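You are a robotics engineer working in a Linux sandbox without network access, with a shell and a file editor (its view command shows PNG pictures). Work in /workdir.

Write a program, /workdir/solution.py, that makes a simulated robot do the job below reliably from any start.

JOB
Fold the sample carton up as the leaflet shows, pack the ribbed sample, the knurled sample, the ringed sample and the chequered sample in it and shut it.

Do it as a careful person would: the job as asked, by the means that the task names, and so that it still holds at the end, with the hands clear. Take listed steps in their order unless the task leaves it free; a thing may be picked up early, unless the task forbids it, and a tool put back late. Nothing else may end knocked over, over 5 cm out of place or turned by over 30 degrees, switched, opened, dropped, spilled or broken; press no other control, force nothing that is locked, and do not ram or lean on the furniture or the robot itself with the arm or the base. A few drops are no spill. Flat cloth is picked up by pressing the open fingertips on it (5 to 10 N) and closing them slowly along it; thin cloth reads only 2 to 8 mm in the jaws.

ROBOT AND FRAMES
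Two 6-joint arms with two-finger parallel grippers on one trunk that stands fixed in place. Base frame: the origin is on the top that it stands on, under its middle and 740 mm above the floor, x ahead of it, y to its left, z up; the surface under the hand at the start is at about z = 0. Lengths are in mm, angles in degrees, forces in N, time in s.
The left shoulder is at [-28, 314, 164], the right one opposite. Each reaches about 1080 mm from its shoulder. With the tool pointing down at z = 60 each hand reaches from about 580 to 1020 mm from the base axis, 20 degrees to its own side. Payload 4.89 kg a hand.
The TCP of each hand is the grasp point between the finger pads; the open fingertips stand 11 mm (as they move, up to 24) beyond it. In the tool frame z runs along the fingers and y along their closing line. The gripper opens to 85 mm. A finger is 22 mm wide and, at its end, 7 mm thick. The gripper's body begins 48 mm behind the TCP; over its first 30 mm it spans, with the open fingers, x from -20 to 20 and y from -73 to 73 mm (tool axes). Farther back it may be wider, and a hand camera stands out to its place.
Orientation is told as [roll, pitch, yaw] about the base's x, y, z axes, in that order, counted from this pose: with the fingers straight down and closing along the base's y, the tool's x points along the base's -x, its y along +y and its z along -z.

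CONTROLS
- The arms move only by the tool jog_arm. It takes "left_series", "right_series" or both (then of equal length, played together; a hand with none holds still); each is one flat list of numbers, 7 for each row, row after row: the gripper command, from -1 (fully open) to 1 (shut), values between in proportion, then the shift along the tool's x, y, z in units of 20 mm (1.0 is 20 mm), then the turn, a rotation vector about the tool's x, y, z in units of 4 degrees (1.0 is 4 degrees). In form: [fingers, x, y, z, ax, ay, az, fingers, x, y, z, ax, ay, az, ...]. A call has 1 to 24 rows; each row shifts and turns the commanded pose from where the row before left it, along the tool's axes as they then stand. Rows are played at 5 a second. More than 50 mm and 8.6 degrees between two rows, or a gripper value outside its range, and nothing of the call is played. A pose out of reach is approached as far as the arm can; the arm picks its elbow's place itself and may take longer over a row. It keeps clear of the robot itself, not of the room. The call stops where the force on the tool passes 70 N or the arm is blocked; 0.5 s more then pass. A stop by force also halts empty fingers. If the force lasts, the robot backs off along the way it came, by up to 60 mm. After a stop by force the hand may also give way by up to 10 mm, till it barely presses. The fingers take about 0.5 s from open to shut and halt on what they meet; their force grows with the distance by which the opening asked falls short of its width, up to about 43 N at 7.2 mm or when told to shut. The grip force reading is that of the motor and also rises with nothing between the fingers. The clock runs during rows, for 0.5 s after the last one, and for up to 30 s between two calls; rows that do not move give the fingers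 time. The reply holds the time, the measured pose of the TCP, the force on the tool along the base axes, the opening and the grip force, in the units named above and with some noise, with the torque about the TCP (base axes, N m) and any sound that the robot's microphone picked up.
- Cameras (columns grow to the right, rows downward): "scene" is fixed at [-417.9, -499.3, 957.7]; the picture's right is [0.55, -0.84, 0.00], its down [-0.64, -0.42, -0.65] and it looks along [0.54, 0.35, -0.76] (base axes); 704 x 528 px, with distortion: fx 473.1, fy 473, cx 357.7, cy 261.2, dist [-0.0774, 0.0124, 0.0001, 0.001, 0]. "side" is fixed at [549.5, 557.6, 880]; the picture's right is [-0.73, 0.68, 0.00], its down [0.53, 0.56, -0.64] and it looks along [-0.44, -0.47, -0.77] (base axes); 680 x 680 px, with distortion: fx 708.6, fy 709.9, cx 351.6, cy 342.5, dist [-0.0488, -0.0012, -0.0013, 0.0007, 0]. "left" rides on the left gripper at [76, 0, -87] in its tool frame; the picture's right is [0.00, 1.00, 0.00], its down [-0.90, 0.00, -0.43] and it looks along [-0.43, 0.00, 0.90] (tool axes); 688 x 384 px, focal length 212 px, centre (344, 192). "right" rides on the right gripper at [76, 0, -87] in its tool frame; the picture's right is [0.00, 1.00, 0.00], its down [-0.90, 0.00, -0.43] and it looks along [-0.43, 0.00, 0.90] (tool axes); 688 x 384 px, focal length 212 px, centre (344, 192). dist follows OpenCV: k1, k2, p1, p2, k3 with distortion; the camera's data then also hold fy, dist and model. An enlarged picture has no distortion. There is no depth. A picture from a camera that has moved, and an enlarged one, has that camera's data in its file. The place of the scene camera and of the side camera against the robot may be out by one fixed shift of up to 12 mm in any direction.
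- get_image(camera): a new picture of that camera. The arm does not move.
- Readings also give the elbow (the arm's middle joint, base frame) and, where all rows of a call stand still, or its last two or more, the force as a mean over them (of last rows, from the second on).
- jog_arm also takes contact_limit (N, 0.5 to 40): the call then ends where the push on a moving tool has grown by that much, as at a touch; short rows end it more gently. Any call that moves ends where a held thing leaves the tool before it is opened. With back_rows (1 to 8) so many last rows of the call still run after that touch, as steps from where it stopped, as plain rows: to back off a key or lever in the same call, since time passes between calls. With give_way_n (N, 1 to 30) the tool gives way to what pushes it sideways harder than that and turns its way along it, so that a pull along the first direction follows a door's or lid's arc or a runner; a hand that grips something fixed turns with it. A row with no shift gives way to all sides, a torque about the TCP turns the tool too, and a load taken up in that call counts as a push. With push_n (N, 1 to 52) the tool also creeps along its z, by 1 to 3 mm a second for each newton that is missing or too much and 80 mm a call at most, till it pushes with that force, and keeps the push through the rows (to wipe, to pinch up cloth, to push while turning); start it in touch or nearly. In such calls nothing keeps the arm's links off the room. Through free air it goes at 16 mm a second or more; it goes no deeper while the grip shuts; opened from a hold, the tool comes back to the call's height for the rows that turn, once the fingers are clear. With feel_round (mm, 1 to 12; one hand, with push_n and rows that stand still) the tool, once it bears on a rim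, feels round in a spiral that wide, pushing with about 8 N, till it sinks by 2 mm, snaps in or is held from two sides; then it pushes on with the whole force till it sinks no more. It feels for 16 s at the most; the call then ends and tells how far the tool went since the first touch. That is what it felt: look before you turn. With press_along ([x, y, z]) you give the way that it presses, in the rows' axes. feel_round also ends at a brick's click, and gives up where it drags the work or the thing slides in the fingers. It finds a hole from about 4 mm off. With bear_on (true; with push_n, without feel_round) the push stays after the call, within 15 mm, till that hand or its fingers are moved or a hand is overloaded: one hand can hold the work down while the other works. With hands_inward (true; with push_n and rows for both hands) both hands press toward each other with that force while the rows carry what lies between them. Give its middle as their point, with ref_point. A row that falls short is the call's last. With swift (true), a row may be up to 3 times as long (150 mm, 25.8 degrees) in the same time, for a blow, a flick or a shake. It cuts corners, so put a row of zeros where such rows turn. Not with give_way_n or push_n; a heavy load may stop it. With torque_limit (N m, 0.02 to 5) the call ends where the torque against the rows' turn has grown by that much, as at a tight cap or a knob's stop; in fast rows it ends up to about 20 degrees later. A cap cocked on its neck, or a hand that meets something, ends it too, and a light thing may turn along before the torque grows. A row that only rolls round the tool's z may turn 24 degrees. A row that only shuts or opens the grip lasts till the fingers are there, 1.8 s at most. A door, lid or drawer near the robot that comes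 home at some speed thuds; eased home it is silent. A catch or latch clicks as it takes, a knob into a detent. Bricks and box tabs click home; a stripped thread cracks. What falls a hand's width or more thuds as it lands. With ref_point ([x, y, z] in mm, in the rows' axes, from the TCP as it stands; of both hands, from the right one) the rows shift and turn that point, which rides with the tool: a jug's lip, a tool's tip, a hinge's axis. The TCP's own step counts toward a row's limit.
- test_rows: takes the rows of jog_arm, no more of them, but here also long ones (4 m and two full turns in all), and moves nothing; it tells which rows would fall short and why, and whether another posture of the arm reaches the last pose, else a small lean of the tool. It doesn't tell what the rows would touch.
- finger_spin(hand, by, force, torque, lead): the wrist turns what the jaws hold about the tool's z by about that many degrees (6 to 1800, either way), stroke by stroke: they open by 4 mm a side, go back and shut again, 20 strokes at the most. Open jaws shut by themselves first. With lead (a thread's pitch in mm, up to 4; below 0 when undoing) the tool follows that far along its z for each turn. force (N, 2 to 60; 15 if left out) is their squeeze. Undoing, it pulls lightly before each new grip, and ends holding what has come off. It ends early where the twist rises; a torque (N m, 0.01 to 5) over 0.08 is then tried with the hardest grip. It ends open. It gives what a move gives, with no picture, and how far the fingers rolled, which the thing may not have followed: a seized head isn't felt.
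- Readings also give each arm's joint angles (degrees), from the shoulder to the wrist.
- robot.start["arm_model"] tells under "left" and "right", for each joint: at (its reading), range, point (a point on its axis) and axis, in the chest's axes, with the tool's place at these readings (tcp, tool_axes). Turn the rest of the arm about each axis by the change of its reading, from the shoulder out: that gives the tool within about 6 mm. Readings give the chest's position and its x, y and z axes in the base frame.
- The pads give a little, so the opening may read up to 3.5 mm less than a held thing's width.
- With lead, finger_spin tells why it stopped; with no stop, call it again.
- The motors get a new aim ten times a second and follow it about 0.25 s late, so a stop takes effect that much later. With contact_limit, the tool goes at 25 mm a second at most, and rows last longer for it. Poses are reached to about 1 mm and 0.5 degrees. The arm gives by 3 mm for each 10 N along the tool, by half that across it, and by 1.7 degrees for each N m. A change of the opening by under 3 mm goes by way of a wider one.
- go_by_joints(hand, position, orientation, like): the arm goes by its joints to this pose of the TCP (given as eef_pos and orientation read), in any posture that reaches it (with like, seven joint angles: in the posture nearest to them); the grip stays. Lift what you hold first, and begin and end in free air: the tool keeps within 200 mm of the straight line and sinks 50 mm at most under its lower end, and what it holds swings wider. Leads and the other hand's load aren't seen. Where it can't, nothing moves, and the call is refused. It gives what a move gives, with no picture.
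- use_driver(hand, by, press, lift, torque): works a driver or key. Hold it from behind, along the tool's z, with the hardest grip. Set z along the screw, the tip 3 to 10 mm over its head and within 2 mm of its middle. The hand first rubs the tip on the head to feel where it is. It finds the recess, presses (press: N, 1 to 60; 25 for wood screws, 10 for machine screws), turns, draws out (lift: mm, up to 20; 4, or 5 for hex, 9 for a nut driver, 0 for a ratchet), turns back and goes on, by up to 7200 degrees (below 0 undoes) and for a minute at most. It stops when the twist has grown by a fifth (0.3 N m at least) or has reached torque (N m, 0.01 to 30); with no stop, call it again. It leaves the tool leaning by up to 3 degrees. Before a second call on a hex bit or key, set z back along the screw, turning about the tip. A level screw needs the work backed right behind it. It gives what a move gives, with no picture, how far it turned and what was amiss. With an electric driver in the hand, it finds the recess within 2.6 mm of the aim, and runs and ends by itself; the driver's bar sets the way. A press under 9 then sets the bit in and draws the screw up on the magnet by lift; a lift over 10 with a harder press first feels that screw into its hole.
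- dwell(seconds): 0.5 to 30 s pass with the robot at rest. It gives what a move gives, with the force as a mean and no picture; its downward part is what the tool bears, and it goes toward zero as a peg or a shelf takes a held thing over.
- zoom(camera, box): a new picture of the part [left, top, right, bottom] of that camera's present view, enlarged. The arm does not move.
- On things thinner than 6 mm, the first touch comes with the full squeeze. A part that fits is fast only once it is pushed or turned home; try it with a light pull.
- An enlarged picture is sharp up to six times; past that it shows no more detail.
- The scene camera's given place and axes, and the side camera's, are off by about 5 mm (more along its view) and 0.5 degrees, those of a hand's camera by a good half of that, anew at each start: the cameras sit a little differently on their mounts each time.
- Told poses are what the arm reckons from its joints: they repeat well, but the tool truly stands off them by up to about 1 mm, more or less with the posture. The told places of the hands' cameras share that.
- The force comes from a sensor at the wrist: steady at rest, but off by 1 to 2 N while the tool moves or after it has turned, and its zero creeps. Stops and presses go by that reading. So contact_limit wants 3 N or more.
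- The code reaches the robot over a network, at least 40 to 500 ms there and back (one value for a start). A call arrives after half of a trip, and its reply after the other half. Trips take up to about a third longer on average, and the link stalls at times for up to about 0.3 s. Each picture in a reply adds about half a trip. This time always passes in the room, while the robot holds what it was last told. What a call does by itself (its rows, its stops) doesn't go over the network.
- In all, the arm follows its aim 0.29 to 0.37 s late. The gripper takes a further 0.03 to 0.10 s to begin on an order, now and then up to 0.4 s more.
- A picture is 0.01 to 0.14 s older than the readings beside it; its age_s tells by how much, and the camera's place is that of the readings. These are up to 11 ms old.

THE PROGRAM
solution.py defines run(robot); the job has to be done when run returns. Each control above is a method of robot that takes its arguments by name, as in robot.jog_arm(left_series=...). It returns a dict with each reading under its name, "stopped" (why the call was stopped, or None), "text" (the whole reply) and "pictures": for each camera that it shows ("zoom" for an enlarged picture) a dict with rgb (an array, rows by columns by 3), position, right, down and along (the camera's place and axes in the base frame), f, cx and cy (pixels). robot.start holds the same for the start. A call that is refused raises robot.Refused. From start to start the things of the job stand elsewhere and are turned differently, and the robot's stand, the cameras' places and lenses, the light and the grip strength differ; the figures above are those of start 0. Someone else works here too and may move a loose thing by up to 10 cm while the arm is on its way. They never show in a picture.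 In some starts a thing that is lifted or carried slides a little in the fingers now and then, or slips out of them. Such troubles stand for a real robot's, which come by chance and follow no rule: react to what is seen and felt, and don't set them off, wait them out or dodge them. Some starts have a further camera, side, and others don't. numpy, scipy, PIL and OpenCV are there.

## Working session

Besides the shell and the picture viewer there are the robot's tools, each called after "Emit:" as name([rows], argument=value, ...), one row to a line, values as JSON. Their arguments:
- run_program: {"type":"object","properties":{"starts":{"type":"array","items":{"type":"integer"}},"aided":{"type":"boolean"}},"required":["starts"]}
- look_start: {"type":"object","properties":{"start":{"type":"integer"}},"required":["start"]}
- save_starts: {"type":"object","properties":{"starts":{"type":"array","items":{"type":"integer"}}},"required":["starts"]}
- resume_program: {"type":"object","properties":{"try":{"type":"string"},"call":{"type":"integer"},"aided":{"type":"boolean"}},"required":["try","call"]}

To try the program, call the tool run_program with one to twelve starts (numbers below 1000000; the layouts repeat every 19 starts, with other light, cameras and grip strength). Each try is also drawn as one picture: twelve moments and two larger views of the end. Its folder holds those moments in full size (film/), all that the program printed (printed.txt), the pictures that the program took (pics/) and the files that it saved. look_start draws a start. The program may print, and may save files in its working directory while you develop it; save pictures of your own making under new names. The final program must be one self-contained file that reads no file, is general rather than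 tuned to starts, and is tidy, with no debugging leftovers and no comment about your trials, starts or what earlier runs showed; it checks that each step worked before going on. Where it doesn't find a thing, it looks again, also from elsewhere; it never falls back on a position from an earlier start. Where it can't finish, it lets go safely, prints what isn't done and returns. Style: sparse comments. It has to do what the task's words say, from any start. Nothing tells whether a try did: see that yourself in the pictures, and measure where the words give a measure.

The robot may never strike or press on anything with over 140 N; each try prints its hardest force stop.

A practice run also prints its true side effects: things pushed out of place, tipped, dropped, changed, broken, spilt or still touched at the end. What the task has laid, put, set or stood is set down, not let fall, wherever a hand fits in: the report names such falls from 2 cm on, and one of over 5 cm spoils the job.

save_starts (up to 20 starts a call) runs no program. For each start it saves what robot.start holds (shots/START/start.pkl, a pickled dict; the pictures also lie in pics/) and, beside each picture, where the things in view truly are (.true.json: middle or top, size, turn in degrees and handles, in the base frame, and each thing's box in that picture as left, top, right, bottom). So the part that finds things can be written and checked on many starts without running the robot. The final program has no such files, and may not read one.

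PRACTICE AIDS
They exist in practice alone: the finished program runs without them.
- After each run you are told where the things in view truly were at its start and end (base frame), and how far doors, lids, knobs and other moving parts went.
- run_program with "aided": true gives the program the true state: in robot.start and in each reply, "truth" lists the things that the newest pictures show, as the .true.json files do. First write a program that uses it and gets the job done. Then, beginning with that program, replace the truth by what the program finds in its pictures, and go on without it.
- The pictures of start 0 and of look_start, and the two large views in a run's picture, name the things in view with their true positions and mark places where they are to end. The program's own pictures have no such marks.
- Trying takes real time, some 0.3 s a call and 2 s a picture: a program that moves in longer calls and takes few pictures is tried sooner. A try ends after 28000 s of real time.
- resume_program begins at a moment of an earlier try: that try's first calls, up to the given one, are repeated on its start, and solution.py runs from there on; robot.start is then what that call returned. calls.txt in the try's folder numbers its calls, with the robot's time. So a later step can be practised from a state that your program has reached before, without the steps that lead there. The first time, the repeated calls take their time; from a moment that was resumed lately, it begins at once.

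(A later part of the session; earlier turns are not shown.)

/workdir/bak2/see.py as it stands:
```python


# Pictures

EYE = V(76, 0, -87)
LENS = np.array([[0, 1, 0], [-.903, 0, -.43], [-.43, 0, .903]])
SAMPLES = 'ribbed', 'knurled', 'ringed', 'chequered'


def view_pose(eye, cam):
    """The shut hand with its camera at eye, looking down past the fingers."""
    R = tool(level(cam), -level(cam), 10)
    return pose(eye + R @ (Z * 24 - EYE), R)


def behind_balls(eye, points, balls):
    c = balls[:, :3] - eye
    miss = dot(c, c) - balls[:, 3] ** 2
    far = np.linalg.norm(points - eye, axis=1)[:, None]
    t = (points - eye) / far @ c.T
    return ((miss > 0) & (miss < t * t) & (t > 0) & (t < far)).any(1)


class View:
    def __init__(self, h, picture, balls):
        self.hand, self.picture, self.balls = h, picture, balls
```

```bash
cd /workdir; cat see.py dbg.py
```

```text
# Pictures

EYE = V(76, 0, -87)
LENS = np.array([[0, 1, 0], [-.903, 0, -.43], [-.43, 0, .903]])
OVERVIEWS = 0 * Z, V(-70, -110, 40), V(40, 100, -40), V(-40, 0, 90)
TABLE = np.mgrid[0:380:10, -550:380:10, 0:1].reshape(3, -1).T
SAMPLES = 'ribbed', 'knurled', 'ringed', 'chequered'
THICK = {'board': 7, **dict.fromkeys(SAMPLES, 16.5)}
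# From -1 (unlike) to 1 (like), by the logarithms of warmth, greenness and brightness against those of the table.
CUES = {'card': lambda w, g, l: (w - .11) / .09,
        'paper': lambda w, g, l: np.minimum(np.minimum((-.07 - w) / .05, (w + .3) / .05), (l + .7) / .2),
        'board': lambda w, g, l: np.minimum(np.minimum((-.13 - w) / .1, (w + .6) / .1), (-.15 - l) / .2),
        'ribbed': lambda w, g, l: (-.19 - g) / .16,
        'knurled': lambda w, g, l: np.minimum((g - .085) / .07, (w - .2) / .15),
        'ringed': lambda w, g, l: (-.45 - w) / .25,
        'chequered': lambda w, g, l: np.minimum(np.minimum((-.05 - w) / .07, (w + .21) / .05), (l + .8) / .35)}


def view_pose(eye, cam):
    """The shut hand with its camera at eye, looking down past the fingers."""
    R = tool(level(cam), -level(cam), 10)
    return pose(eye + R @ (Z * 24 - EYE), R)


def behind_balls(eye, points, balls):
    c = balls[:, :3] - eye
    miss = dot(c, c) - balls[:, 3] ** 2
    far = np.linalg.norm(points - eye, axis=1)[:, None]
    t = (points - eye) / far @ c.T
    return ((miss > 0) & (miss < t * t) & (t > 0) & (t < far)).any(1)


def rim_of(outline, step):
    """Points along a level outline, and the way out at each."""
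    corners, rim = np.c_[outline, np.zeros(len(outline))], []
    for a, b in zip(corners, np.roll(corners, 1, 0)):
        out, n = unit(np.cross(b - a, Z)), max(1, round(np.linalg.norm(b - a) / step))
        out *= np.sign(out @ (a - corners.mean(0)))
        rim += [(a + (b - a) * (k + .5) / n, out) for k in range(n)]
    return np.array(rim)


def card_edges():
    rims = [rim_of(panel[3], 4) for panel in PANELS.values()]
    sides = [rim_of(panel[3], 999)[np.minimum(np.arange(8), len(panel[3]) - 1)] for panel in PANELS.values()]
    bounds = np.array([np.c_[s[:, 1, :2], -dot(s[:, 0], s[:, 1])].T for s in sides])
    return np.repeat(np.arange(len(rims)), [len(r) for r in rims]), np.vstack(rims), bounds


EDGE_PANEL, EDGES, BOUNDS = card_edges()


class Camera:
    """What is learnt of a hand's camera: how it sits off its told pose, and how it shows the table's colour."""

    def __init__(self):
        self.error, self.table = np.zeros(6), V(.2, .02, 4.85)


class View:
    def __init__(self, camera, picture, balls):
        self.camera, self.picture, self.balls, self.cues = camera, picture, balls, {}
        r, g, b = np.log(cv2.GaussianBlur(picture['rgb'].astype(np.float32), (0, 0), .8) + 4).transpose(2, 0, 1)
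        self.maps = np.stack([r - b, g - (r + b) / 2, (r + g + b) / 3])
        self.f, self.centre, self.size = picture['f'], V(picture['cx'], picture['cy']), V(*r.shape[::-1])
        self.told = V(*picture['position']), np.array([picture[k] for k in ('right', 'down', 'along')], float)
        pixels = np.mgrid[:r.shape[0] // 4, :r.shape[1] // 4][::-1].transpose(1, 2, 0) * 4 + 1.5
        hidden = behind_balls(self.told[0], self.told[0] + unit(self.rays(pixels.reshape(-1, 2))) * 1500, balls)
        clear = cv2.erode(np.uint8(~hidden).reshape(pixels.shape[:2]), np.ones((3, 3)))
        self.clear = cv2.resize(clear, r.shape[::-1], interpolation=cv2.INTER_NEAREST).astype(np.float32)
        self.clear[[0, -1]] = self.clear[:, [0, -1]] = 0

    @property
    def pose(self):
        (eye, axes), error = self.told, self.camera.error
        return eye + error[:3] @ axes, cv2.Rodrigues(np.radians(error[3:]))[0] @ axes

    def rays(self, pixels):
        return np.c_[(pixels - self.centre) / self.f, np.ones(len(pixels))] @ self.pose[1]

    def project(self, points):
        eye, axes = self.pose
        p = (points - eye) @ axes.T
        return p[..., :2] / np.maximum(p[..., 2:], .01) * self.f + self.centre

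    def read(self, image, pixels):
        return ndimage.map_coordinates(image, [pixels[..., 1], pixels[..., 0]], order=1, mode='nearest')

    def sees(self, points):
        return self.read(self.clear, self.project(points)) > .99

    def colours(self, points):
        return np.stack([self.read(m, self.project(points[self.sees(points)])) for m in self.maps], 1)

    def cue(self, name):
        if name not in self.cues:
            self.cues[name] = np.float32(np.clip(CUES[name](*self.maps - self.camera.table[:, None, None]), -1, 1))
        return self.cues[name]

    def contrast(self, name, rim, reach, spots, yaw):
        """For a rim laid at each of the spots: the summed fall of a cue across it, and how much of it is in view."""
        eye, axes = self.pose
        reach += 1.6 * eye[2] / self.f
        p, out = to_base((0, 0, yaw), rim).transpose(1, 0, 2)
        p = p - Z * THICK.get(name, 0) * (dot(eye - spots.mean(0) - p, out) > 0)[:, None]
        probes = p + out * reach * V(-1, 1)[:, None, None]
        x, y, z = np.float32(axes @ (spots - eye).T)[:, :, None, None] + np.float32(probes @ axes.T).transpose(2, 0, 1)[:, None]
        scale, (width, height) = np.float32(self.f) / np.maximum(z, 1), self.size.astype(int)
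        i = np.clip(y * scale + np.float32(self.centre[1] + .5), 0, height - 1).astype(np.int32) * width
        i += np.clip(x * scale + np.float32(self.centre[0] + .5), 0, width - 1).astype(np.int32)
        like, seen = self.cue(name).take(i), self.clear.take(i).prod(1)
        return ((like[:, 0] - np.maximum(like[:, 1], -.6) + .4) / 2 * seen).sum(1), seen.sum(1)


def hunt(views, name, rim, near, span, turn, step, fine=1.):
    """The place (x, y, yaw), within span and turn of near, where a rim bounds a cue; None if it does so nowhere."""
    lever, least = np.linalg.norm(rim[:, 0, :2], axis=1).mean(), {'paper': .38, 'card': .45}.get(name, .52)

    def scan(middle, span, turn, step, rim):
        ticks = lambda half, gap: np.arange(-math.ceil(half / gap), math.ceil(half / gap) + 1) * gap
        spots = V(*middle[:2], 0) + np.array([(x, y, 0) for x in ticks(span[0], step) for y in ticks(span[1], step)])
        found = []
        for yaw in middle[2] + ticks(turn, math.degrees(step / lever)):
            total, seen = np.sum([v.contrast(name, rim, .7 * step, spots, yaw) for v in views], 0)
            gain = total - .85 * least * seen
            k = gain.argmax()
            found.append((gain[k], V(*spots[k, :2], yaw), total[k] > least * max(seen[k], .3 * len(rim))))
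        return sorted(found, key=lambda f: -f[0])

    found = scan(near, span, turn, step, rim[::1 + len(rim) // 70])[:5]
    while step > fine:
        step /= 2
        found = [scan(f[1], (2 * step,) * 2, math.degrees(2 * step / lever), step, rim)[0] for f in found]
        found = sorted(found, key=lambda f: -f[0])[:-2 if len(found) > 2 else 1]
    return found[0][1] if found[0][2] else None


def box_rim(length, width, z, step):
    return rim_of(mirrored([(length / 2, -width / 2), (length / 2, width / 2)]), step) + [Z * z, 0 * Z]


LEAFLET_RIM = box_rim(420, 301, 0, 20) @ rv(X, 61.6).T + [V(0, -25, 132.5), 0 * Z]
BOARD_RIM = box_rim(316, 90, 7, 12)
BLANK_RIM = EDGES[((EDGES[:, 0] + 6 * EDGES[:, 1])[:, :2] @ BOUNDS[:, :2] + BOUNDS[:, 2:]).max(2).min(0) > 0][::2]


def sample_rim(floor):
    return box_rim(46, 46, floor + 16.5, 4)


class Outline:
    """The carton's edges that a view shows at a supposed place and shape, against the table or against other card."""

    def __init__(self, view, place, shape):
        self.view, self.frames = view, shape.frames(place)
        R, t = self.frames
        eyes = ((view.pose[0] - t)[:, None] @ R)[:, 0]
        p, out, eye = EDGES[:, 0], EDGES[:, 1], eyes[EDGE_PANEL]
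        face = Z * np.where((dot(eye - p, out) > 0) == (eye[:, 2] > 1.5), -1, 1)[:, None]
        self.panel, self.local = EDGE_PANEL, p + .8 * out + 1.5 * (Z + face)
        pixel, along, off = view.project(self.points(self.frames, np.stack([0 * p, np.cross(out, Z), out + face])))
        along, off = along - pixel, off - pixel
        normal = along[:, ::-1] * (1, -1) / (np.linalg.norm(along, axis=1)[:, None] + 1e-6)
        normal *= np.sign(dot(normal, off))[:, None]
        point = self.points(self.frames)
        depth = (point - view.pose[0]) @ view.pose[1][2]
        scale = view.f / np.maximum(depth, 1)
        beyond = self.depth(pixel + normal * (2 * scale[:, None] + 2), eyes)
        keep = (self.depth(pixel - normal * 1.5, eyes) > depth - 6) & (beyond > depth + 10)
        keep &= (np.linalg.norm(along, axis=1) > .4 * scale) & (view.read(view.clear, pixel) > .99)
        self.panel, self.local, self.pixel, self.normal, self.scale, self.outer = (
            a[keep] for a in (self.panel, self.local, pixel, normal, scale, beyond == np.inf))
        apart = (self.pixel[:, None] - self.pixel) / self.scale[:, None, None]
        across, along = dot(apart, self.normal[:, None]), dot(apart, self.normal[:, None, ::-1] * (1, -1))
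        self.share = 1 / (np.clip(1.5 - abs(across) / 2, 0, 1) * np.clip(1 - abs(along) / 4, 0, 1)).sum(1)

    def points(self, frames, shift=0):
        R, t = frames
        return (R[self.panel] @ (self.local + shift)[..., None])[..., 0] + t[self.panel]

    def depth(self, pixels, eyes):
        """The depth of the nearest panel at each pixel."""
        d = self.view.rays(pixels) @ self.frames[0]
        t = (1.5 - eyes[:, 2:]) / (d[..., 2] + 1e-9)
        uv = eyes[:, None, :2] + d[..., :2] * t[..., None]
        inside = (uv @ BOUNDS[:, :2] + BOUNDS[:, 2:]).max(2) < 1.2
        return np.where(inside & (t > 0), t, np.inf).min(0)

    def edges(self, reach):
        """For each edge point: the offset in pixels of the best edge within reach, and its strength from 0 to 1."""
        steps = np.arange(-reach - 1, reach + 2)
        pixels = self.pixel[:, None] + self.normal[:, None] * steps[:, None]
        along = (self.normal[:, ::-1] * (1.5, -1.5))[:, None]
        warm, light = (np.mean([self.view.read(self.view.maps[k], pixels + along * s) for s in (-1, 0, 1)], 0) for k in (0, 2))
        fall = np.where(self.outer[:, None], (warm[:, :-2] - warm[:, 2:]) / .09, abs(light[:, :-2] - light[:, 2:]) / .16)
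        fall *= self.view.read(self.view.clear, pixels[:, 1:-1])
        k = np.clip((np.minimum(fall, 1.5) + fall / 50 - abs(steps[1:-1]) / (3 * reach)).argmax(1), 1, 2 * reach - 1)
        a, b, c = (fall[np.arange(len(k)), k + i] for i in (-1, 0, 1))
        return k - reach + np.clip((c - a) / np.maximum(4 * b - 2 * a - 2 * c, 1e-3), -1, 1), np.clip(np.max([a, b, c], 0), 0, 1)

    def score(self, reach=2):
        """The evidence for the supposed carton: edges where they should be, and card all over its area."""
        covered = np.zeros(self.view.clear.shape, np.uint8)
        for R, t, panel in zip(*self.frames, PANELS.values()):
            corners = self.view.project(np.c_[panel[3], np.full(len(panel[3]), 1.5)] @ R.T + t)
            cv2.fillConvexPoly(covered, np.int32(np.clip(corners, -3000, 3000) * 8), 1, shift=3)
        area = (self.view.cue('card') * self.view.clear)[covered > 0].sum() * (330 / self.view.f) ** 2
        return (self.edges(reach)[1] - .45) @ self.share + area / 30


def silhouette(view, place, shape):
    """The edges that would part the carton from the table in a view, as a rim in the carton's frame."""
    o = Outline(view, place, shape)
    a, b = (view.rays(o.pixel + o.normal * k) for k in (0, 1))
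    out = unit(a / a[:, 2:] - b / b[:, 2:]) @ rv(Z, place[2])
    return np.stack([to_carton(place, o.points(o.frames)), out], 1)[o.outer]


def fit_carton(views, place, shape, creases, reaches, cameras=()):
    """Draws the model onto the edges in the views; the cameras' errors are fitted along with it."""
    if not views:
        raise Failed('the carton is not in view')

    def apply(x):
        for camera, error in zip(cameras, x[3 + len(creases):].reshape(-1, 6)):
            camera.error = error
        return x[:3], shape.but(dict(zip(creases, x[3:])))

    def offsets(x):
        at, bent = apply(x)
        frames = bent.frames(at)
        return np.concatenate([dot(o.view.project(o.points(frames)) - o.pixel, o.normal) for o in outlines])

    x = np.concatenate([place, [shape[name] for name in creases], *(camera.error for camera in cameras)])
    prior = np.r_[x[:3 + len(creases)], np.zeros(6 * len(cameras))]
    firm = V(20, 20, 10, *[6] * len(creases), *[1.5, 1.5, 1.5, .12, .12, .12] * len(cameras)) ** -2
    for reach in reaches:
        outlines = [Outline(view, *apply(x)) for view in views]
        miss, strength = np.hstack([o.edges(reach) for o in outlines])
        trust = np.concatenate([np.where(o.outer, 1, .3) * o.share for o in outlines]) * np.clip(2 * strength - .7, 0, 1)
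        J = np.stack([offsets(x + d) for d in np.eye(len(x)) * .05], 1) / .05
        d = 0 * x
        for tolerance in (reach, reach / 2, reach / 3, reach / 3):
            w = trust / (1 + ((miss - J @ d) / tolerance) ** 2) ** 2
            d = np.linalg.solve(J.T * w @ J + np.diag(firm), J.T @ (w * miss) + firm * (prior - x))
        x = x + d
    return apply(x)


# The ways that creases which bend together are found standing.
STANCES = {'front': [dict(front=a, top=b, inner=c) for a, b, c in ((0, 0, 0), (16, 7, 7), (45, 45, 60), (90, 80, 100))],
           'back': [dict(back=a, lid=0) for a in (0, 20, 38)],
           'lid': [dict(back=a, lid=b, flap=c) for a, b, c in ((50, 15, 55), (50, 35, 55), (70, 45, 55), (87, 72, 75), (88, 92, 87))]}
SWINGS = {'front': (-6, 100, 2.5), 'top': (-6, 100, 6), 'back': (-4, 100, 1), 'lid': (-15, 98, 1.5)}


def edges_found(views, place, shape, reach=2):
    """The share of the carton's edges that the views show where they should be, and the number of points tried."""
    outlines = [Outline(view, place, shape) for view in views]
    found = np.concatenate([o.edges(reach)[1] > .45 for o in outlines])
    share = np.concatenate([o.share for o in outlines])
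    return found @ share / max(share.sum(), 1), share.sum()


def read_carton(view, place, shape, creases, fixed):
    """The carton's place and shape in a view, with the given creases tried at all angles."""
    free = [name for name in PANELS if name in {*creases, *shape.folds} - {*fixed}]
    doubtful = [name for name in free if name in creases]
    settle = lambda place, shape, *reaches: fit_carton([view], place, shape, free, reaches)
    score = lambda guess: Outline(view, *guess).score()
    guesses = [shape] + [shape.but(stance) for name in doubtful for stance in STANCES.get(name, ())]
    place, shape = max((settle(place, guess, 18, 10, 5, 3) for guess in guesses), key=score)
    for name in doubtful:
        angles = [shape[name], *np.arange(*SWINGS.get(name, (-60 * (name[0] == 'ear'), 125, 4)))]
        shape = max((shape.but({name: a}) for a in angles), key=lambda s: score((place, s)) - abs(s[name] - shape[name]) / 20)
    return settle(place, shape, 5, 3, 2)


def carton_moved(views, place, shape):
    """Whether pictures from close by speak against the carton's supposed place."""
    found, tried = edges_found(views, place, shape, 4)
    if tried < 20:
        return False
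    other, _ = fit_carton(views, place, shape, [], (24, 12, 6, 4))
    shift = np.linalg.norm(to_base(other, 80 * np.eye(3)) - to_base(place, 80 * np.eye(3)), axis=1).max()
    return found < .45 or shift > 5 and edges_found(views, other, shape, 4)[0] > found + .12


import pickle, time, sys, traceback
np.set_printoptions(precision=1, suppress=True, linewidth=200)
DRY = False
LAYS=[((20.0, 165.0, -15.0), [(410.0, 188.0, -100.0, 210.0, 96.5, 270.0, 146.0), (199.1, -230.9, -154.9, 158.0, 45.0, 25.0, 0.0)]), ((167.0, 182.0, -30.0), [(478.0, 69.0, -104.0, 210.0, 96.5, 270.0, 146.0), (289.3, -255.1, -168.1, 158.0, 45.0, 25.0, 0.0)]), ((72.0, 180.0, -24.0), [(449.0, 85.0, -80.0, 210.0, 96.5, 270.0, 146.0), (287.6, -299.3, 29.4, 158.0, 45.0, 25.0, 0.0)]), ((35.0, 168.0, 4.0), [(425.0, 103.0, -81.0, 210.0, 96.5, 270.0, 146.0), (133.3, -263.7, 170.4, 158.0, 45.0, 25.0, 0.0)]), ((41.0, 228.0, 17.0), [(454.0, 117.0, -88.0, 210.0, 96.5, 270.0, 146.0), (213.1, -295.5, -77.3, 158.0, 45.0, 25.0, 0.0)]), ((175.0, 230.0, -6.0), [(480.0, 76.0, -91.0, 210.0, 96.5, 270.0, 146.0), (166.0, -232.5, 148.5, 158.0, 45.0, 25.0, 0.0)]), ((210.0, 164.0, -1.0), [(453.0, 102.0, -86.0, 210.0, 96.5, 270.0, 146.0), (309.6, -293.2, 159.5, 158.0, 45.0, 25.0, 0.0)]), ((47.0, 225.0, -29.0), [(385.0, 34.0, -100.0, 210.0, 96.5, 270.0, 146.0), (130.7, -290.5, -8.8, 158.0, 45.0, 25.0, 0.0)]), ((89.0, 235.0, 25.0), [(400.0, 143.0, -83.0, 210.0, 96.5, 270.0, 146.0), (253.0, -264.9, 61.2, 158.0, 45.0, 25.0, 0.0)]), ((83.0, 182.0, -22.0), [(461.0, 125.0, -90.0, 210.0, 96.5, 270.0, 146.0), (298.6, -253.9, -164.5, 158.0, 45.0, 25.0, 0.0)]), ((80.0, 219.0, -2.0), [(443.0, 68.0, -72.0, 210.0, 96.5, 270.0, 146.0), (159.5, -274.2, 3.3, 158.0, 45.0, 25.0, 0.0)]), ((110.0, 233.0, -13.0), [(443.0, 93.0, -88.0, 210.0, 96.5, 270.0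, 146.0), (290.3, -269.0, -28.8, 158.0, 45.0, 25.0, 0.0)]), ((72.0, 182.0, -12.0), [(492.0, 83.0, -75.0, 210.0, 96.5, 270.0, 146.0), (282.5, -291.5, 168.9, 158.0, 45.0, 25.0, 0.0)]), ((37.0, 165.0, -8.0), [(390.0, 105.0, -97.0, 210.0, 96.5, 270.0, 146.0), (206.3, -242.9, -26.3, 158.0, 45.0, 25.0, 0.0)]), ((15.0, 216.0, -7.0), [(437.0, 119.0, -100.0, 210.0, 96.5, 270.0, 146.0), (152.0, -231.7, -171.7, 158.0, 45.0, 25.0, 0.0)]), ((171.0, 216.0, 12.0), [(426.0, 121.0, -77.0, 210.0, 96.5, 270.0, 146.0), (230.2, -247.8, -3.5, 158.0, 45.0, 25.0, 0.0)]), ((102.0, 204.0, 11.0), [(453.0, 14.0, -99.0, 210.0, 96.5, 270.0, 146.0), (116.5, -241.1, -177.5, 158.0, 45.0, 25.0, 0.0)]), ((66.0, 236.0, 34.0), [(465.0, 109.0, -91.0, 210.0, 96.5, 270.0, 146.0), (291.6, -219.8, -160.2, 158.0, 45.0, 25.0, 0.0)]), ((29.0, 201.0, 11.0), [(450.0, 109.0, -78.0, 210.0, 96.5, 270.0, 146.0), (150.3, -244.8, 164.5, 158.0, 45.0, 25.0, 0.0)])]
NAMES = {'front': 'front wall', 'top': 'wall top', 'inner': 'inner wall', 'back': 'back wall', 'lid': 'lid', 'flap': 'lid flap'}
for s, c in ((1, 'left'), (-1, 'right')):
    NAMES['side', s] = c + ' side'; NAMES['wing', s] = c + ' lid wing'; NAMES['ear', s, 1] = c + ' front ear'; NAMES['ear', s, -1] = c + ' back ear'
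def parts(r): return {t['name'].replace('sample carton ', ''): t for t in r.get('truth', [])}
def angles(r): return ' '.join('%s=%.0f' % (''.join(w[0] for w in k.split()) if k != 'lid' else k, t['now']) for k, t in sorted(parts(r).items()) if abs(t.get('now', 0)) > 2)
def pl(r):
    t = parts(r).get('sample carton')
    return t and V(*t['centre'][:2], t['yaw'] % 360 - 180)

import builtins
def print(*a):
    if DRY or str(a[0]).startswith('Not done'): builtins.print(*a)
    if str(a[0]).startswith('Not done') and sys.exc_info()[0] not in (None, Failed): builtins.print(traceback.format_exc()[-300:])
    if not DRY:
        with open('log.txt', 'a') as f: builtins.print(*a, file=f)

class Spy:
    """wraps the robot: remembers the newest reply and all truth seen"""
    def __init__(s, robot): s.r = robot; s.start = robot.start; s.Refused = robot.Refused; s.now = robot.start; s.n = 0; s.known = parts(robot.start); s.fmax = 0
    def __getattr__(s, k):
        def f(**a):
            r = getattr(s.r, k)(**a); s.now = r; s.n += 1; s.known.update(parts(r))
            if r.get('stopped') and 'changed by' not in r['stopped']: print('   STOP', s.n, r['stopped'][:90])
            if r.get('heard') and not DRY: print('   heard', s.n, r['heard'])
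            for h in SIDE:
                if h + '_wrist_force' in r and k == 'jog_arm' and h + '_series' in a and 'push_n' not in a: s.fmax = max(s.fmax, np.linalg.norm(r[h + '_wrist_force']))
            return r
        return f

def log(b, *a):
    print('[%d t%.0f]' % (b.robot.n, b.last['time_s']), *a)
def wrap(cls, name, before=None, after=None):
    f = getattr(cls, name)
    def g(b, *a, **k):
        if before: before(b, *a, **k)
        t = time.process_time(); r = f(b, *a, **k); b.cpu = time.process_time() - t
        if after: after(b, r, *a, **k)
        return r
    setattr(cls, name, g)
def keep(b, v, h, *a):
    v.hand = h; v.truth = b.robot.now.get('truth'); v.n = b.robot.n; v.at = {h: tuple(b.read(h))[0] for h in SIDE}
def save(b, kind, views, **more):
    if DRY: return
    pickle.dump(dict(kind=kind, place=b.place, folds=b.shape.folds, samples=dict(b.samples), blocks=b.blocks, known=b.robot.known, more=more, cams={h: (c.error, c.table) for h, c in b.cameras.items()}, latched=b.latched,
                     views=[dict(hand=v.hand, balls=v.balls, truth=v.truth, at=v.at, n=v.n, picture={k: v.picture[k] for k in ('rgb', 'position', 'right', 'down', 'along', 'f', 'cx', 'cy')}) for v in views]),
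                open('d%03d_%s.pkl' % (b.robot.n, kind), 'wb'))
wrap(Eyes, 'picture', after=keep)
wrap(Planner, 'plan', after=lambda b, r, *a: log(b, 'plan', r[0][0].name, r[0][1], r[1][-1], 'cost %.0f room %.0f' % (r[0][2]['cost'], r[0][4]) if len(r[0]) == 5 else r[0][0].grips.R[r[0][2], :, 2], 'legs %d cpu %.0f' % (len(r[1]), b.cpu)))
wrap(Cell, 'bear', after=lambda b, r, *a: log(b, '  bear', to_carton((0, 0, b.place[2]), r[0]), '%.0f N' % (r[1] * 4)))
_play = Hands.play
def play(b, paths, **k):
    r = _play(b, paths, **k)
    if r and 'fell short' in r and k.get('step') != 12:
        print('   SHORT', b.robot.n, r, {h: b.read(h).arm(h).q[0].round(1).tolist() for h in SIDE}, [l[60:170] for l in b.last['text'].split('\n') if 'out of reach' in l])
    return r
Hands.play = play
def traced(name, keys):
    f = getattr(Job, name)
    def g(b, *a):
        b.trace = keys.split()
        if not DRY: print('  >', name, a[1] if len(a) > 1 else a[0], {h: (to_carton(b.place, p.tip[0]).round().tolist(), (rv(Z, -b.place[2]) @ p.R[0, :, 2]).round(1).tolist()) for h, p in b.at.items()})
        try: return f(b, *a)
        finally: b.trace = None
    setattr(Job, name, g)
for n, k in (('roll_front', 'fw wt iw'), ('raise_lid', 'bw lid'), ('shut_lid', 'bw lid lf llw rlw'), ('pack_sample', '')): traced(n, k)
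def after_play(b, r, paths, **k):
    if getattr(b, 'trace', None) is None or DRY: return
    a = ' '.join(x for x in angles(b.last).split() if x.split('=')[0] in b.trace); p = pl(b.last)
    print('    ~', b.robot.n, *['%s %s F%s w%.1f' % (h[0], to_carton(b.place, b.read(h).tip[0]).round().astype(int).tolist(), (rv(Z, -b.place[2]) @ b.force(h)).round().astype(int).tolist(), b.width(h)) for h in SIDE if h in paths or h == b.holder],
          '' if p is None or abs(p - b.place).max() < 2 else 'MOVED %s' % to_carton((0, 0, b.place[2]), p - b.place).round(), a, (r or '')[:50])
wrap(Hands, 'play', after=after_play)
def short(k): return ''.join(w[0] for w in NAMES[k].split()) if k != 'lid' else k
def on_measure(b, r, view, guess):
    save(b, 'look', [view], creases=b.creases, guess=guess, result=(r[0], r[1], r[2].folds))
    found, place, shape = r; t = {'truth': view.truth or []}; p = pl(t); P = parts(t)
    bad = ' '.join('%s=%.0f/%.0f' % (short(k), shape[k], P[n]['now']) if n in P else '%s=%.0f' % (short(k), shape[k]) for k, n in NAMES.items()
                   if k in b.creases or n in P and abs(P[n]['now'] - shape[k]) > 7)
    log(b, 'look', view.hand[0], '%.2f' % found, place, 'moved', (place - b.place).round(), 'err', None if p is None else place - p, bad, 'Fmax %.0f cpu %.0f' % (b.robot.fmax, b.cpu)); b.robot.fmax = 0
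wrap(Eyes, 'measure', after=on_measure)
wrap(Eyes, 'take_stock', before=lambda b, views: b.place is None and save(b, 'stock', views), after=lambda b, r, views: log(b, 'stock', r, [np.round(x[:3]).tolist() for x in b.blocks], 'cpu %.0f' % b.cpu))
wrap(Eyes, 'calibrate', after=lambda b, r: log(b, 'calibrated', b.place, {h: c.error for h, c in b.cameras.items()}))
def on_sample(b, r, views, name, near, span):
    t = parts({'truth': views[0].truth or []}).get(name + ' sample'); s = b.samples.get(name)
    if span > 64 and len(views) == 1: save(b, 'spot', views, name=name, near=near, span=span)
    inside = t and b.place is not None and abs(to_carton(b.place, V(*t['centre']))[:2]).max() < 80
    if span > 64 or r or inside:
        log(b, '  sample', name, r, s if span > 64 or s is None else to_carton(b.place, s[[0, 1, 3]]), 'err', t and s is not None and V(*(s[:2] - t['centre'][:2]), (s[2] - t['yaw'] + 45) % 90 - 45, s[3] - t['foot_top_z'][0]))
wrap(Eyes, 'find_sample', after=on_sample)
_moved = carton_moved
def carton_moved(views, place, shape):
    r = _moved(views, place, shape); p = pl({'truth': views[-1].truth or []})
    if r or p is not None and abs(p - place).max() > 4:
        print('   hover', views[-1].n, r, None if p is None else p - place); save(JOB[0], 'hover', views)
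    return r
JOB = []
wrap(Eyes, '__init__', after=lambda b, *a: JOB.append(b))
_run = run
def run(robot):
    r = Spy(robot)
    _run(r)
    print('END', r.n, angles({'truth': list(r.known.values())}))
```

```bash
cd /workdir; for d in runs/063_start*; do echo "== $d"; grep -nE "Trying again|STOP|SHORT|hover|Not done" $d/log.txt | cut -c1-190 | head -14; done
```

```text
== runs/063_start67
71:Trying again: the fold is out of reach
88:   STOP 430 stopped in row 20 (left hand): the force on the tool passed its limit at 70 N (the reading
90:Trying again: stopped in row 20 (left hand): the force on the tool passed its limit at 70 N (the readings are from after the stop); the commanded pose is now the measured one
184:   STOP 566 stopped in row 24 (right hand): the force on the tool passed its limit at 81 N (the readin
186:Trying again: stopped in row 24 (right hand): the force on the tool passed its limit at 81 N (the readings are from after the stop); the commanded pose is now the measured one
194:   STOP 596 stopped in row 21 (right hand): the force on the tool passed its limit at 77 N (the readin
196:Trying again: stopped in row 21 (right hand): the force on the tool passed its limit at 77 N (the readings are from after the stop); the commanded pose is now the measured one
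199:   hover 605 True [-6.4  6.2  0.3]
200:Trying again: the carton is not where it was
203:   hover 614 True [-6.6  6.1  0.2]
221:   STOP 656 stopped in row 23 (right hand): the force on the tool passed its limit at 72 N (the readin
223:Trying again: stopped in row 23 (right hand): the force on the tool passed its limit at 72 N (the readings are from after the stop); the commanded pose is now the measured one
226:   hover 666 True [-7.4  4.6  0.2]
227:Trying again: the carton is not where it was
== runs/063_start68
54:   STOP 262 stopped in row 1 (left hand): the held thing left the tool; the commanded pose is now the 
== runs/063_start69
20:Trying again: the fold is out of reach
29:   STOP 153 stopped in row 22 (left hand): the held thing left the tool; the commanded pose is now the
38:   STOP 209 stopped in row 13 (left hand): the held thing left the tool; the commanded pose is now the
77:   SHORT 296 the right arm fell short {'left': [29.7, -12.4, 125.6, 98.0, 89.8, 0.9], 'right': [81.7, 19.1, 104.2, 136.7, 117.2, -72.7]} ["ow 5 (row 5: the arm would meet the robot's body
191:   hover 552 False [-1.4  5.3  0.4]
== runs/063_start70
36:   SHORT 212 the right arm fell short {'left': [94.8, -22.3, 135.7, 105.7, 106.0, -91.1], 'right': [13.4, 2.6, 79.0, 81.8, 89.5, -21.1]} []
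166:   hover 503 True [ 2.6 13.6 -0.1]
167:Trying again: the carton is not where it was
182:   hover 528 False [-0.8  6.9 -0.3]
200:   hover 547 False [-0.7  6.3 -0.3]
211:   hover 558 False [-0.9  6.9 -0.3]
214:   hover 571 True [-5.3  6.8 -0.2]
215:Trying again: the carton is not where it was
218:   hover 583 False [-4.7  4.6 -0. ]
220:Trying again: the arms cannot get at the lid
222:Trying again: the arms cannot get at the lid
224:Trying again: the arms cannot get at the lid
226:Trying again: the arms cannot get at the lid
228:Trying again: the arms cannot get at the lid
== runs/063_start71
36:   STOP 203 stopped in row 11 (right hand): the held thing left the tool; the commanded pose is now th
49:   STOP 266 stopped in row 8 (left hand): the held thing left the tool; the commanded pose is now the 
50:   STOP 267 stopped in row 1 (left hand): the held thing left the tool; the commanded pose is now the 
77:Trying again: the fold is out of reach
143:   STOP 481 stopped in row 7 (left hand): the held thing left the tool; the commanded pose is now the 
145:Trying again: stopped in row 7 (left hand): the held thing left the tool; the commanded pose is now the measured one
== runs/063_start72
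129:   STOP 461 stopped in row 9 (right hand): the held thing left the tool; the commanded pose is now the
131:Trying again: stopped in row 9 (right hand): the held thing left the tool; the commanded pose is now the measured one
186:   hover 543 False [-5.   4.6 -0.3]
199:   hover 566 False [-4.3  3.9 -0.3]
212:   hover 589 False [-4.6  4.7 -0.5]
225:   hover 612 False [-6.8  6.1 -0.4]
238:   hover 635 False [-6.6  6.3  0.6]
250:Not done: shut the lid. Reason: the card does not stay folded.
== runs/063_start73
24:   STOP 122 stopped in row 13 (left hand): the held thing left the tool; the commanded pose is now the
29:   STOP 152 stopped in row 11 (left hand): the held thing left the tool; the commanded pose is now the
== runs/063_start74
36:   STOP 214 stopped in row 12 (right hand): the held thing left the tool; the commanded pose is now th
== runs/063_start75
14:   STOP 42 stopped in row 6 (left hand): the force on the tool passed its limit at 70 N (the readings
15:Trying again: stopped in row 6 (left hand): the force on the tool passed its limit at 70 N (the readings are from after the stop); the commanded pose is now the measured one
136:Trying again: the tabs do not click home
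192:   SHORT 441 the left arm fell short {'left': [47.9, -45.2, 154.9, 112.0, 104.8, -97.5], 'right': [55.3, 24.5, 119.4, 155.7, 62.3, -66.3]} []
318:   hover 691 True [0.9 0.6 0.1]
319:Trying again: the carton is not where it was
348:   hover 758 True [-3.8  3.7  0.2]
349:Trying again: the carton is not where it was
== runs/063_start76
5:Not done: find the carton and the samples; fold up the sides; turn in the ears; raise the front wall; roll the front wall over; crease the flap; crease the wings; raise the back wall; pack
== runs/063_start77
22:   STOP 120 stopped in row 12 (right hand): the held thing left the tool; the commanded pose is now th
29:   STOP 169 stopped in row 13 (left hand): the held thing left the tool; the commanded pose is now the
40:   STOP 228 stopped in row 9 (left hand): the held thing left the tool; the commanded pose is now the 
59:Trying again: the edge is not felt where it was seen
177:   hover 514 False [-0.5  6.6  0.4]
190:   hover 536 False [-0.4  6.4 -0.1]
203:   hover 558 False [0.4 6.5 0.1]
216:   hover 580 False [0.1 7.2 0. ]
229:   hover 602 False [-1.1 10.   0.1]
241:Not done: shut the lid. Reason: the card does not stay folded.
== runs/063_start78
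26:   STOP 142 stopped in row 18 (left hand): the held thing left the tool; the commanded pose is now the
86:   STOP 310 stopped in row 3 (right hand): the held thing left the tool; the commanded pose is now the
90:Trying again: the tabs do not click home
91:   SHORT 319 the right arm fell short {'left': [89.8, -31.2, 131.8, 108.5, 96.2, -141.6], 'right': [-42.3, -23.8, 108.9, 85.2, 90.9, -41.0]} []
200:   hover 573 False [-3.9  5.8 -0.1]
272:Not done: shut the lid. Reason: the card does not stay folded.
```

```bash
cd /workdir; for d in runs/063_start*; do echo "== $d"; awk '/> raise_lid/{f=1} /> pack_sample/{f=0} f' $d/log.txt | cut -c1-170 | head -9; done; cat pk.py vt.py tmp/s1.py
```

```text
== runs/063_start67
  > raise_lid right {'left': ([28.0, 82.0, 54.0], [-0.4, 0.4, -0.9]), 'right': ([-74.0, -240.0, 65.0], [0.0, 0.0, -1.0])}
    ~ 397 l [28, 82, 54] F[-2, 1, 19] w0.0 r [-74, -240, 33] F[-6, -3, 26] w3.5   
    ~ 398 l [28, 83, 34] F[0, 0, 0] w0.0 r [-75, -59, 147] F[-1, -7, 4] w3.2 MOVED [ 12. 107.  -7.] bw=45 
    ~ 400 l [28, 83, 34] F[0, 0, -1] w0.0 r [-74, -140, 183] F[0, 0, 1] w30.1 MOVED [ 6. 77. -1.] bw=15 
[405 t917] look l 0.30 [127.9 148.9  26.2] moved [-2. 15. -1.] err [ 27.9 -57.1   0.2] wt=80/90 bw=-4/15 lid=-16/-1 llw=102/93 rlw=70/78 Fmax 27 cpu 3
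[406 t917] look l 1.00 [100.4 205.7  26.3] moved [-29.  71.  -1.] err [ 0.4 -0.3  0.3] wt=80/90 bw=13/15 lid=1/-1 Fmax 0 cpu 3
[409 t926] look l 1.00 [100.1 205.   26.3] moved [-0. -1.  0.] err [ 0.1 -1.   0.3] wt=80/90 bw=14/15 lid=0/-1 Fmax 3 cpu 3
[409 t926] plan back right [100.1 165.   41.3] cost 15 room 17 legs 3 cpu 1
[420 t950] look l 0.97 [101.  165.   41.6] moved [ 1. -0.  0.] err [ 0.  -1.  -0.4] wt=80/90 bw=17/16 lid=-3/-2 Fmax 4 cpu 3
== runs/063_start68
  > raise_lid right {'left': ([-55.0, 82.0, 62.0], [0.7, -0.0, -0.7]), 'right': ([74.0, -240.0, 65.0], [0.0, 0.0, -1.0])}
    ~ 388 l [-55, 83, 62] F[-1, 2, 21] w0.0 r [75, -241, 26] F[2, -3, 4] w3.2   
    ~ 389 l [-55, 83, 62] F[0, 3, 19] w0.0 r [76, -57, 150] F[6, -2, 8] w3.2  lid=2 
    ~ 391 l [-55, 83, 62] F[-1, 2, 21] w0.0 r [75, -139, 184] F[0, 1, 0] w30.0   
[396 t993] look l 0.98 [170.3 187.1  15.1] moved [-0.  1. -0.] err [ 1.3 -0.9  0.1] bw=35/36 lid=0/-1 Fmax 11 cpu 3
== runs/063_start69
  > raise_lid right {'left': ([-55.0, 83.0, 55.0], [-0.0, 0.3, -1.0]), 'right': ([74.0, -240.0, 65.0], [0.0, 0.0, -1.0])}
    ~ 413 l [-55, 83, 55] F[-2, 2, 19] w0.0 r [76, -240, 27] F[3, -2, 8] w2.9   
    ~ 414 l [-55, 83, 55] F[-2, 3, 19] w0.0 r [76, -58, 148] F[4, -2, 8] w3.1   
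    ~ 416 l [-55, 83, 55] F[-2, 3, 20] w0.0 r [74, -140, 183] F[0, 0, -1] w30.0   
[421 t887] look l 0.96 [184.4 142.7  -1. ] moved [ 0. -1. -1.] err [ 1.4 -0.3 -0. ] bw=36/37 lid=1/-1 Fmax 9 cpu 3
== runs/063_start70
  > raise_lid right {'left': ([-55.0, 82.0, 60.0], [0.5, 0.5, -0.7]), 'right': ([74.0, -240.0, 65.0], [0.0, 0.0, -1.0])}
    ~ 404 l [-55, 82, 60] F[0, 2, 19] w0.0 r [76, -240, 27] F[2, -1, 5] w2.7   
    ~ 405 l [-55, 82, 60] F[-1, 1, 19] w0.0 r [75, -56, 148] F[2, -1, 5] w3.1  lid=4 
    ~ 407 l [-55, 82, 60] F[-2, 0, 19] w0.0 r [74, -140, 184] F[0, 0, -1] w30.0   
[411 t940] look l 0.98 [144.5 181.5   7.2] moved [-1. -1. -1.] err [-0.5 -0.5  0.2] bw=35/36 lid=-0/-1 Fmax 6 cpu 3
== runs/063_start71
  > raise_lid right {'left': ([-55.0, 83.0, 54.0], [-0.0, 0.3, -1.0]), 'right': ([74.0, -240.0, 65.0], [0.0, 0.0, -1.0])}
    ~ 408 l [-55, 84, 53] F[-5, 1, 19] w0.0 r [75, -239, 30] F[1, -2, 15] w3.1 MOVED [ 0.  2. -0.]  
    ~ 409 l [-54, 84, 53] F[-3, 2, 19] w0.0 r [76, -56, 150] F[7, -2, 11] w3.1 MOVED [ 0.  3. -0.] lid=-2 
    ~ 411 l [-54, 84, 53] F[-3, 2, 19] w0.0 r [73, -140, 185] F[0, 0, 0] w30.0 MOVED [ 0.  3. -0.]  
[416 t1025] look l 0.97 [201.  155.4  -6.1] moved [-1.  2. -1.] err [-1.  -1.6 -0.1] wt=80/91 bw=39/39 lid=-0/-0 Fmax 15 cpu 3
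== runs/063_start72
  > raise_lid right {'left': ([-55.0, 82.0, 62.0], [0.7, -0.0, -0.7]), 'right': ([74.0, -240.0, 65.0], [0.0, 0.0, -1.0])}
    ~ 396 l [-55, 83, 62] F[1, 2, 19] w0.0 r [76, -240, 29] F[0, -2, 13] w2.7   
    ~ 397 l [-56, 83, 61] F[1, 4, 21] w0.0 r [76, -57, 150] F[4, -5, 9] w3.2   
    ~ 399 l [-56, 83, 61] F[1, 2, 18] w0.0 r [74, -140, 183] F[0, 0, -1] w29.9   
[404 t883] look l 0.95 [143.9 184.4  12.1] moved [ 0.  1. -0.] err [ 0.9 -0.6  0.1] bw=36/36 lid=0/-1 Fmax 13 cpu 3
== runs/063_start73
  > raise_lid right {'left': ([-27.0, 85.0, 53.0], [-0.0, -0.0, -1.0]), 'right': ([74.0, -240.0, 65.0], [0.0, 0.0, -1.0])}
    ~ 414 l [-27, 85, 54] F[-3, -1, 20] w0.0 r [75, -240, 28] F[1, -2, 10] w2.7   
    ~ 415 l [-27, 85, 53] F[-3, -1, 20] w0.0 r [76, -58, 149] F[4, -3, 10] w3.1   
    ~ 417 l [-27, 85, 53] F[-3, 0, 20] w0.0 r [74, -140, 183] F[0, 0, 0] w29.9   
[422 t1064] look l 0.99 [265.1 237.9 -20.5] moved [-1.  0. -0.] err [-0.9 -0.1  0.5] wt=80/88 bw=37/37 lid=-0/-1 Fmax 12 cpu 3
== runs/063_start74
  > raise_lid right {'left': ([-55.0, 83.0, 61.0], [0.7, -0.0, -0.7]), 'right': ([74.0, -240.0, 65.0], [0.0, 0.0, -1.0])}
    ~ 394 l [-55, 83, 61] F[2, 2, 20] w0.0 r [76, -241, 27] F[1, -1, 5] w3.1   
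    ~ 395 l [-55, 83, 61] F[0, 2, 19] w0.0 r [75, -57, 147] F[-1, 0, 3] w3.1  lid=6 
    ~ 397 l [-56, 83, 61] F[0, 2, 19] w0.0 r [74, -140, 183] F[0, 0, -1] w29.9 MOVED [-1. -2. -1.]  
[402 t956] look l 0.96 [126.9 169.9  18.3] moved [-1. -1. -0.] err [-0.1  0.9  0.3] bw=35/35 lid=0/-1 Fmax 12 cpu 3
== runs/063_start75
  > raise_lid right {'left': ([-56.0, 84.0, 57.0], [0.4, -0.4, -0.9]), 'right': ([-74.0, -240.0, 65.0], [0.0, 0.0, -1.0])}
    ~ 589 l [-56, 84, 57] F[1, 3, 19] w0.0 r [-74, -240, 27] F[-2, -1, 8] w3.2   
    ~ 590 l [-56, 84, 57] F[2, 2, 19] w0.0 r [-74, -56, 147] F[-2, -3, -2] w2.9   
    ~ 592 l [-57, 84, 57] F[2, 2, 19] w0.0 r [-75, -140, 184] F[0, 0, -1] w30.1   
[597 t1182] look l 1.00 [109.7 164.7  34.4] moved [0. 0. 1.] err [-1.3  0.7  0.4] bw=36/37 lid=-0/-1 Fmax 9 cpu 3
== runs/063_start76
== runs/063_start77
  > raise_lid right {'left': ([-28.0, 83.0, 54.0], [0.2, 0.2, -1.0]), 'right': ([74.0, -240.0, 65.0], [0.0, 0.0, -1.0])}
    ~ 378 l [-28, 83, 54] F[-6, 1, 20] w0.0 r [75, -241, 28] F[1, 1, 9] w2.7   
    ~ 379 l [-28, 83, 53] F[-4, 3, 20] w0.0 r [76, -58, 149] F[5, -2, 8] w3.2  lid=5 
    ~ 381 l [-27, 83, 53] F[-3, 2, 19] w0.0 r [74, -140, 184] F[0, 0, -1] w29.9   
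[386 t893] look l 0.97 [191.6 135.3  -1. ] moved [-1.  0. -1.] err [-0.4 -0.7  0. ] wt=80/93 bw=35/35 lid=-0/-1 Fmax 10 cpu 3
== runs/063_start78
  > raise_lid right {'left': ([0.0, -1.0, 2.0], [-0.3, 0.0, -1.0]), 'right': ([-74.0, -240.0, 65.0], [0.0, 0.0, -1.0])}
    ~ 473 l [0, -1, 2] F[-2, 9, 43] w0.0 r [-75, -239, 25] F[-4, -2, 4] w3.2   
    ~ 474 l [1, -1, 2] F[-1, 7, 40] w0.0 r [-75, -57, 147] F[-3, -2, 4] w3.2  bw=90 
    ~ 476 l [1, -2, 2] F[0, 6, 40] w0.0 r [-73, -140, 184] F[1, 0, -1] w30.0 MOVED [ 2. -1.  1.] bw=38 
[481 t1023] look l 0.98 [129.3 149.4  24.4] moved [ 1. -0.  0.] err [-0.7 -0.6  0.4] bw=35/38 lid=2/-1 Fmax 6 cpu 3
import sys,pickle,cv2,numpy as np,os
# pk.py cols W pickle[:view] ... -> tmp/v.png
cols,W=int(sys.argv[1]),int(sys.argv[2]); g=[]
for f in sys.argv[3:]:
    f,_,k=f.partition(':'); d=pickle.load(open(f,'rb'))
    for v in (d['views'] if not k else [d['views'][int(k)]]):
        im=cv2.resize(v['picture']['rgb'][:,:,::-1],(W,W*384//688),interpolation=cv2.INTER_AREA)
        cv2.putText(im,f.split('start')[-1][:-4],(4,14),0,.45,(0,255,255),1,cv2.LINE_AA); g.append(im)
g+=[0*g[0]]*(-len(g)%cols)
cv2.imwrite('/workdir/tmp/v.png',np.vstack([np.hstack(g[i:i+cols]) for i in range(0,len(g),cols)]))
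"""offline vision helpers"""
import pickle,glob,sys,time,os,numpy as np,cv2
src=''.join(open(f'/workdir/{n}.py').read() for n in 'lib0 kin core model ops act plan see job'.split())
exec(compile(src,'all.py','exec'))
np.set_printoptions(precision=1,suppress=True,linewidth=200)
NAMES = {'front': 'front wall', 'top': 'wall top', 'inner': 'inner wall', 'back': 'back wall', 'lid': 'lid', 'flap': 'lid flap'}
for s, c in ((1, 'left'), (-1, 'right')):
    NAMES['side', s] = c + ' side'; NAMES['wing', s] = c + ' lid wing'; NAMES['ear', s, 1] = c + ' front ear'; NAMES['ear', s, -1] = c + ' back ear'
SHORT={k:(''.join(w[0] for w in n.split()) if n!='lid' else n) for k,n in NAMES.items()}
RUNS=[d for d in sorted(glob.glob('/workdir/runs/0[6-9]*_start*'))+sorted(glob.glob('/workdir/runs/059_*')) if glob.glob(d+'/d*calib.pkl')]
def load(f): return pickle.load(open(f,'rb'))
def views(D,cams):
    out=[]
    for v in D['views']: x=View(cams[v['hand']],v['picture'],v['balls']); x.hand=v['hand']; out.append(x)
    return out
def truth(D):
    P={t['name'].replace('sample carton ',''):t for v in D['views'] for t in v['truth'] or []}; K={**D['known'],**P}; t=K['sample carton']
    return V(*t['centre'][:2],t['yaw']%360-180),{k:P[n]['now'] for k,n in NAMES.items() if n in P},{k:K[n]['now'] for k,n in NAMES.items() if n in K}
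def draw(v,place,shape,text='',z=1):
    im=cv2.resize(np.ascontiguousarray(v.picture['rgb'][...,::-1]),None,fx=z,fy=z,interpolation=cv2.INTER_CUBIC); c=cv2.resize(v.clear,None,fx=z,fy=z)<.5; im[c]=im[c]*.6+(50,0,0)
    o=Outline(v,place,shape); st=o.edges(2)[1]
    for p,out,s in zip((o.pixel+.5)*z-.5,o.outer,st): cv2.circle(im,tuple(np.int32(p*8)),8,(0,0,255) if s<.45 else (0,255,0) if out else (255,255,0),-1,cv2.LINE_AA,3)
    cv2.putText(im,text,(4,16),0,.5,(0,255,255),1,cv2.LINE_AA); return im
def sheet(g,cols,f=1):
    g=[cv2.resize(x,None,fx=f,fy=f,interpolation=cv2.INTER_AREA) for x in g]; g+=[0*g[0]]*(-len(g)%cols)
    cv2.imwrite('/workdir/tmp/v.png',np.vstack([np.hstack(g[i:i+cols]) for i in range(0,len(g),cols)]))
def table(cams,vs):
    for h,c in cams.items(): c.table=np.median(np.vstack([v.colours(TABLE) for v in vs if v.hand==h]),0)
exec(open('/workdir/vt.py').read())
g=[]
for f in ('77/d510','72/d538'):
    D=load(f'runs/063_start{f}_look.pkl'); cams={h:Camera() for h in SIDE}
    for h,(e,t) in D['cams'].items(): cams[h].error,cams[h].table=e,t
    v=views(D,cams)[0]; tp,tf,kf=truth(D); q,p,folds=D['more']['result']
    shut=Shape(D['folds']).but(dict(back=87.6,lid=93.5,flap=86)); p2,_=fit_carton([v],D['place'],shut,[],(18,10,5,3,2))
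    print(f,D['place'],tp,p2,edges_found([v],p2,shut),Outline(v,p2,shut).score(),Outline(v,p,Shape(folds)).score(),edges_found([v],p,Shape(folds)), to_carton(tp,v.pose[0]))
    g+=[np.ascontiguousarray(x[:,150:540]) for x in (v.picture['rgb'][...,::-1],draw(v,p,Shape(folds),'fit'),draw(v,p2,shut,'shut'))]
sheet(g,3)
```

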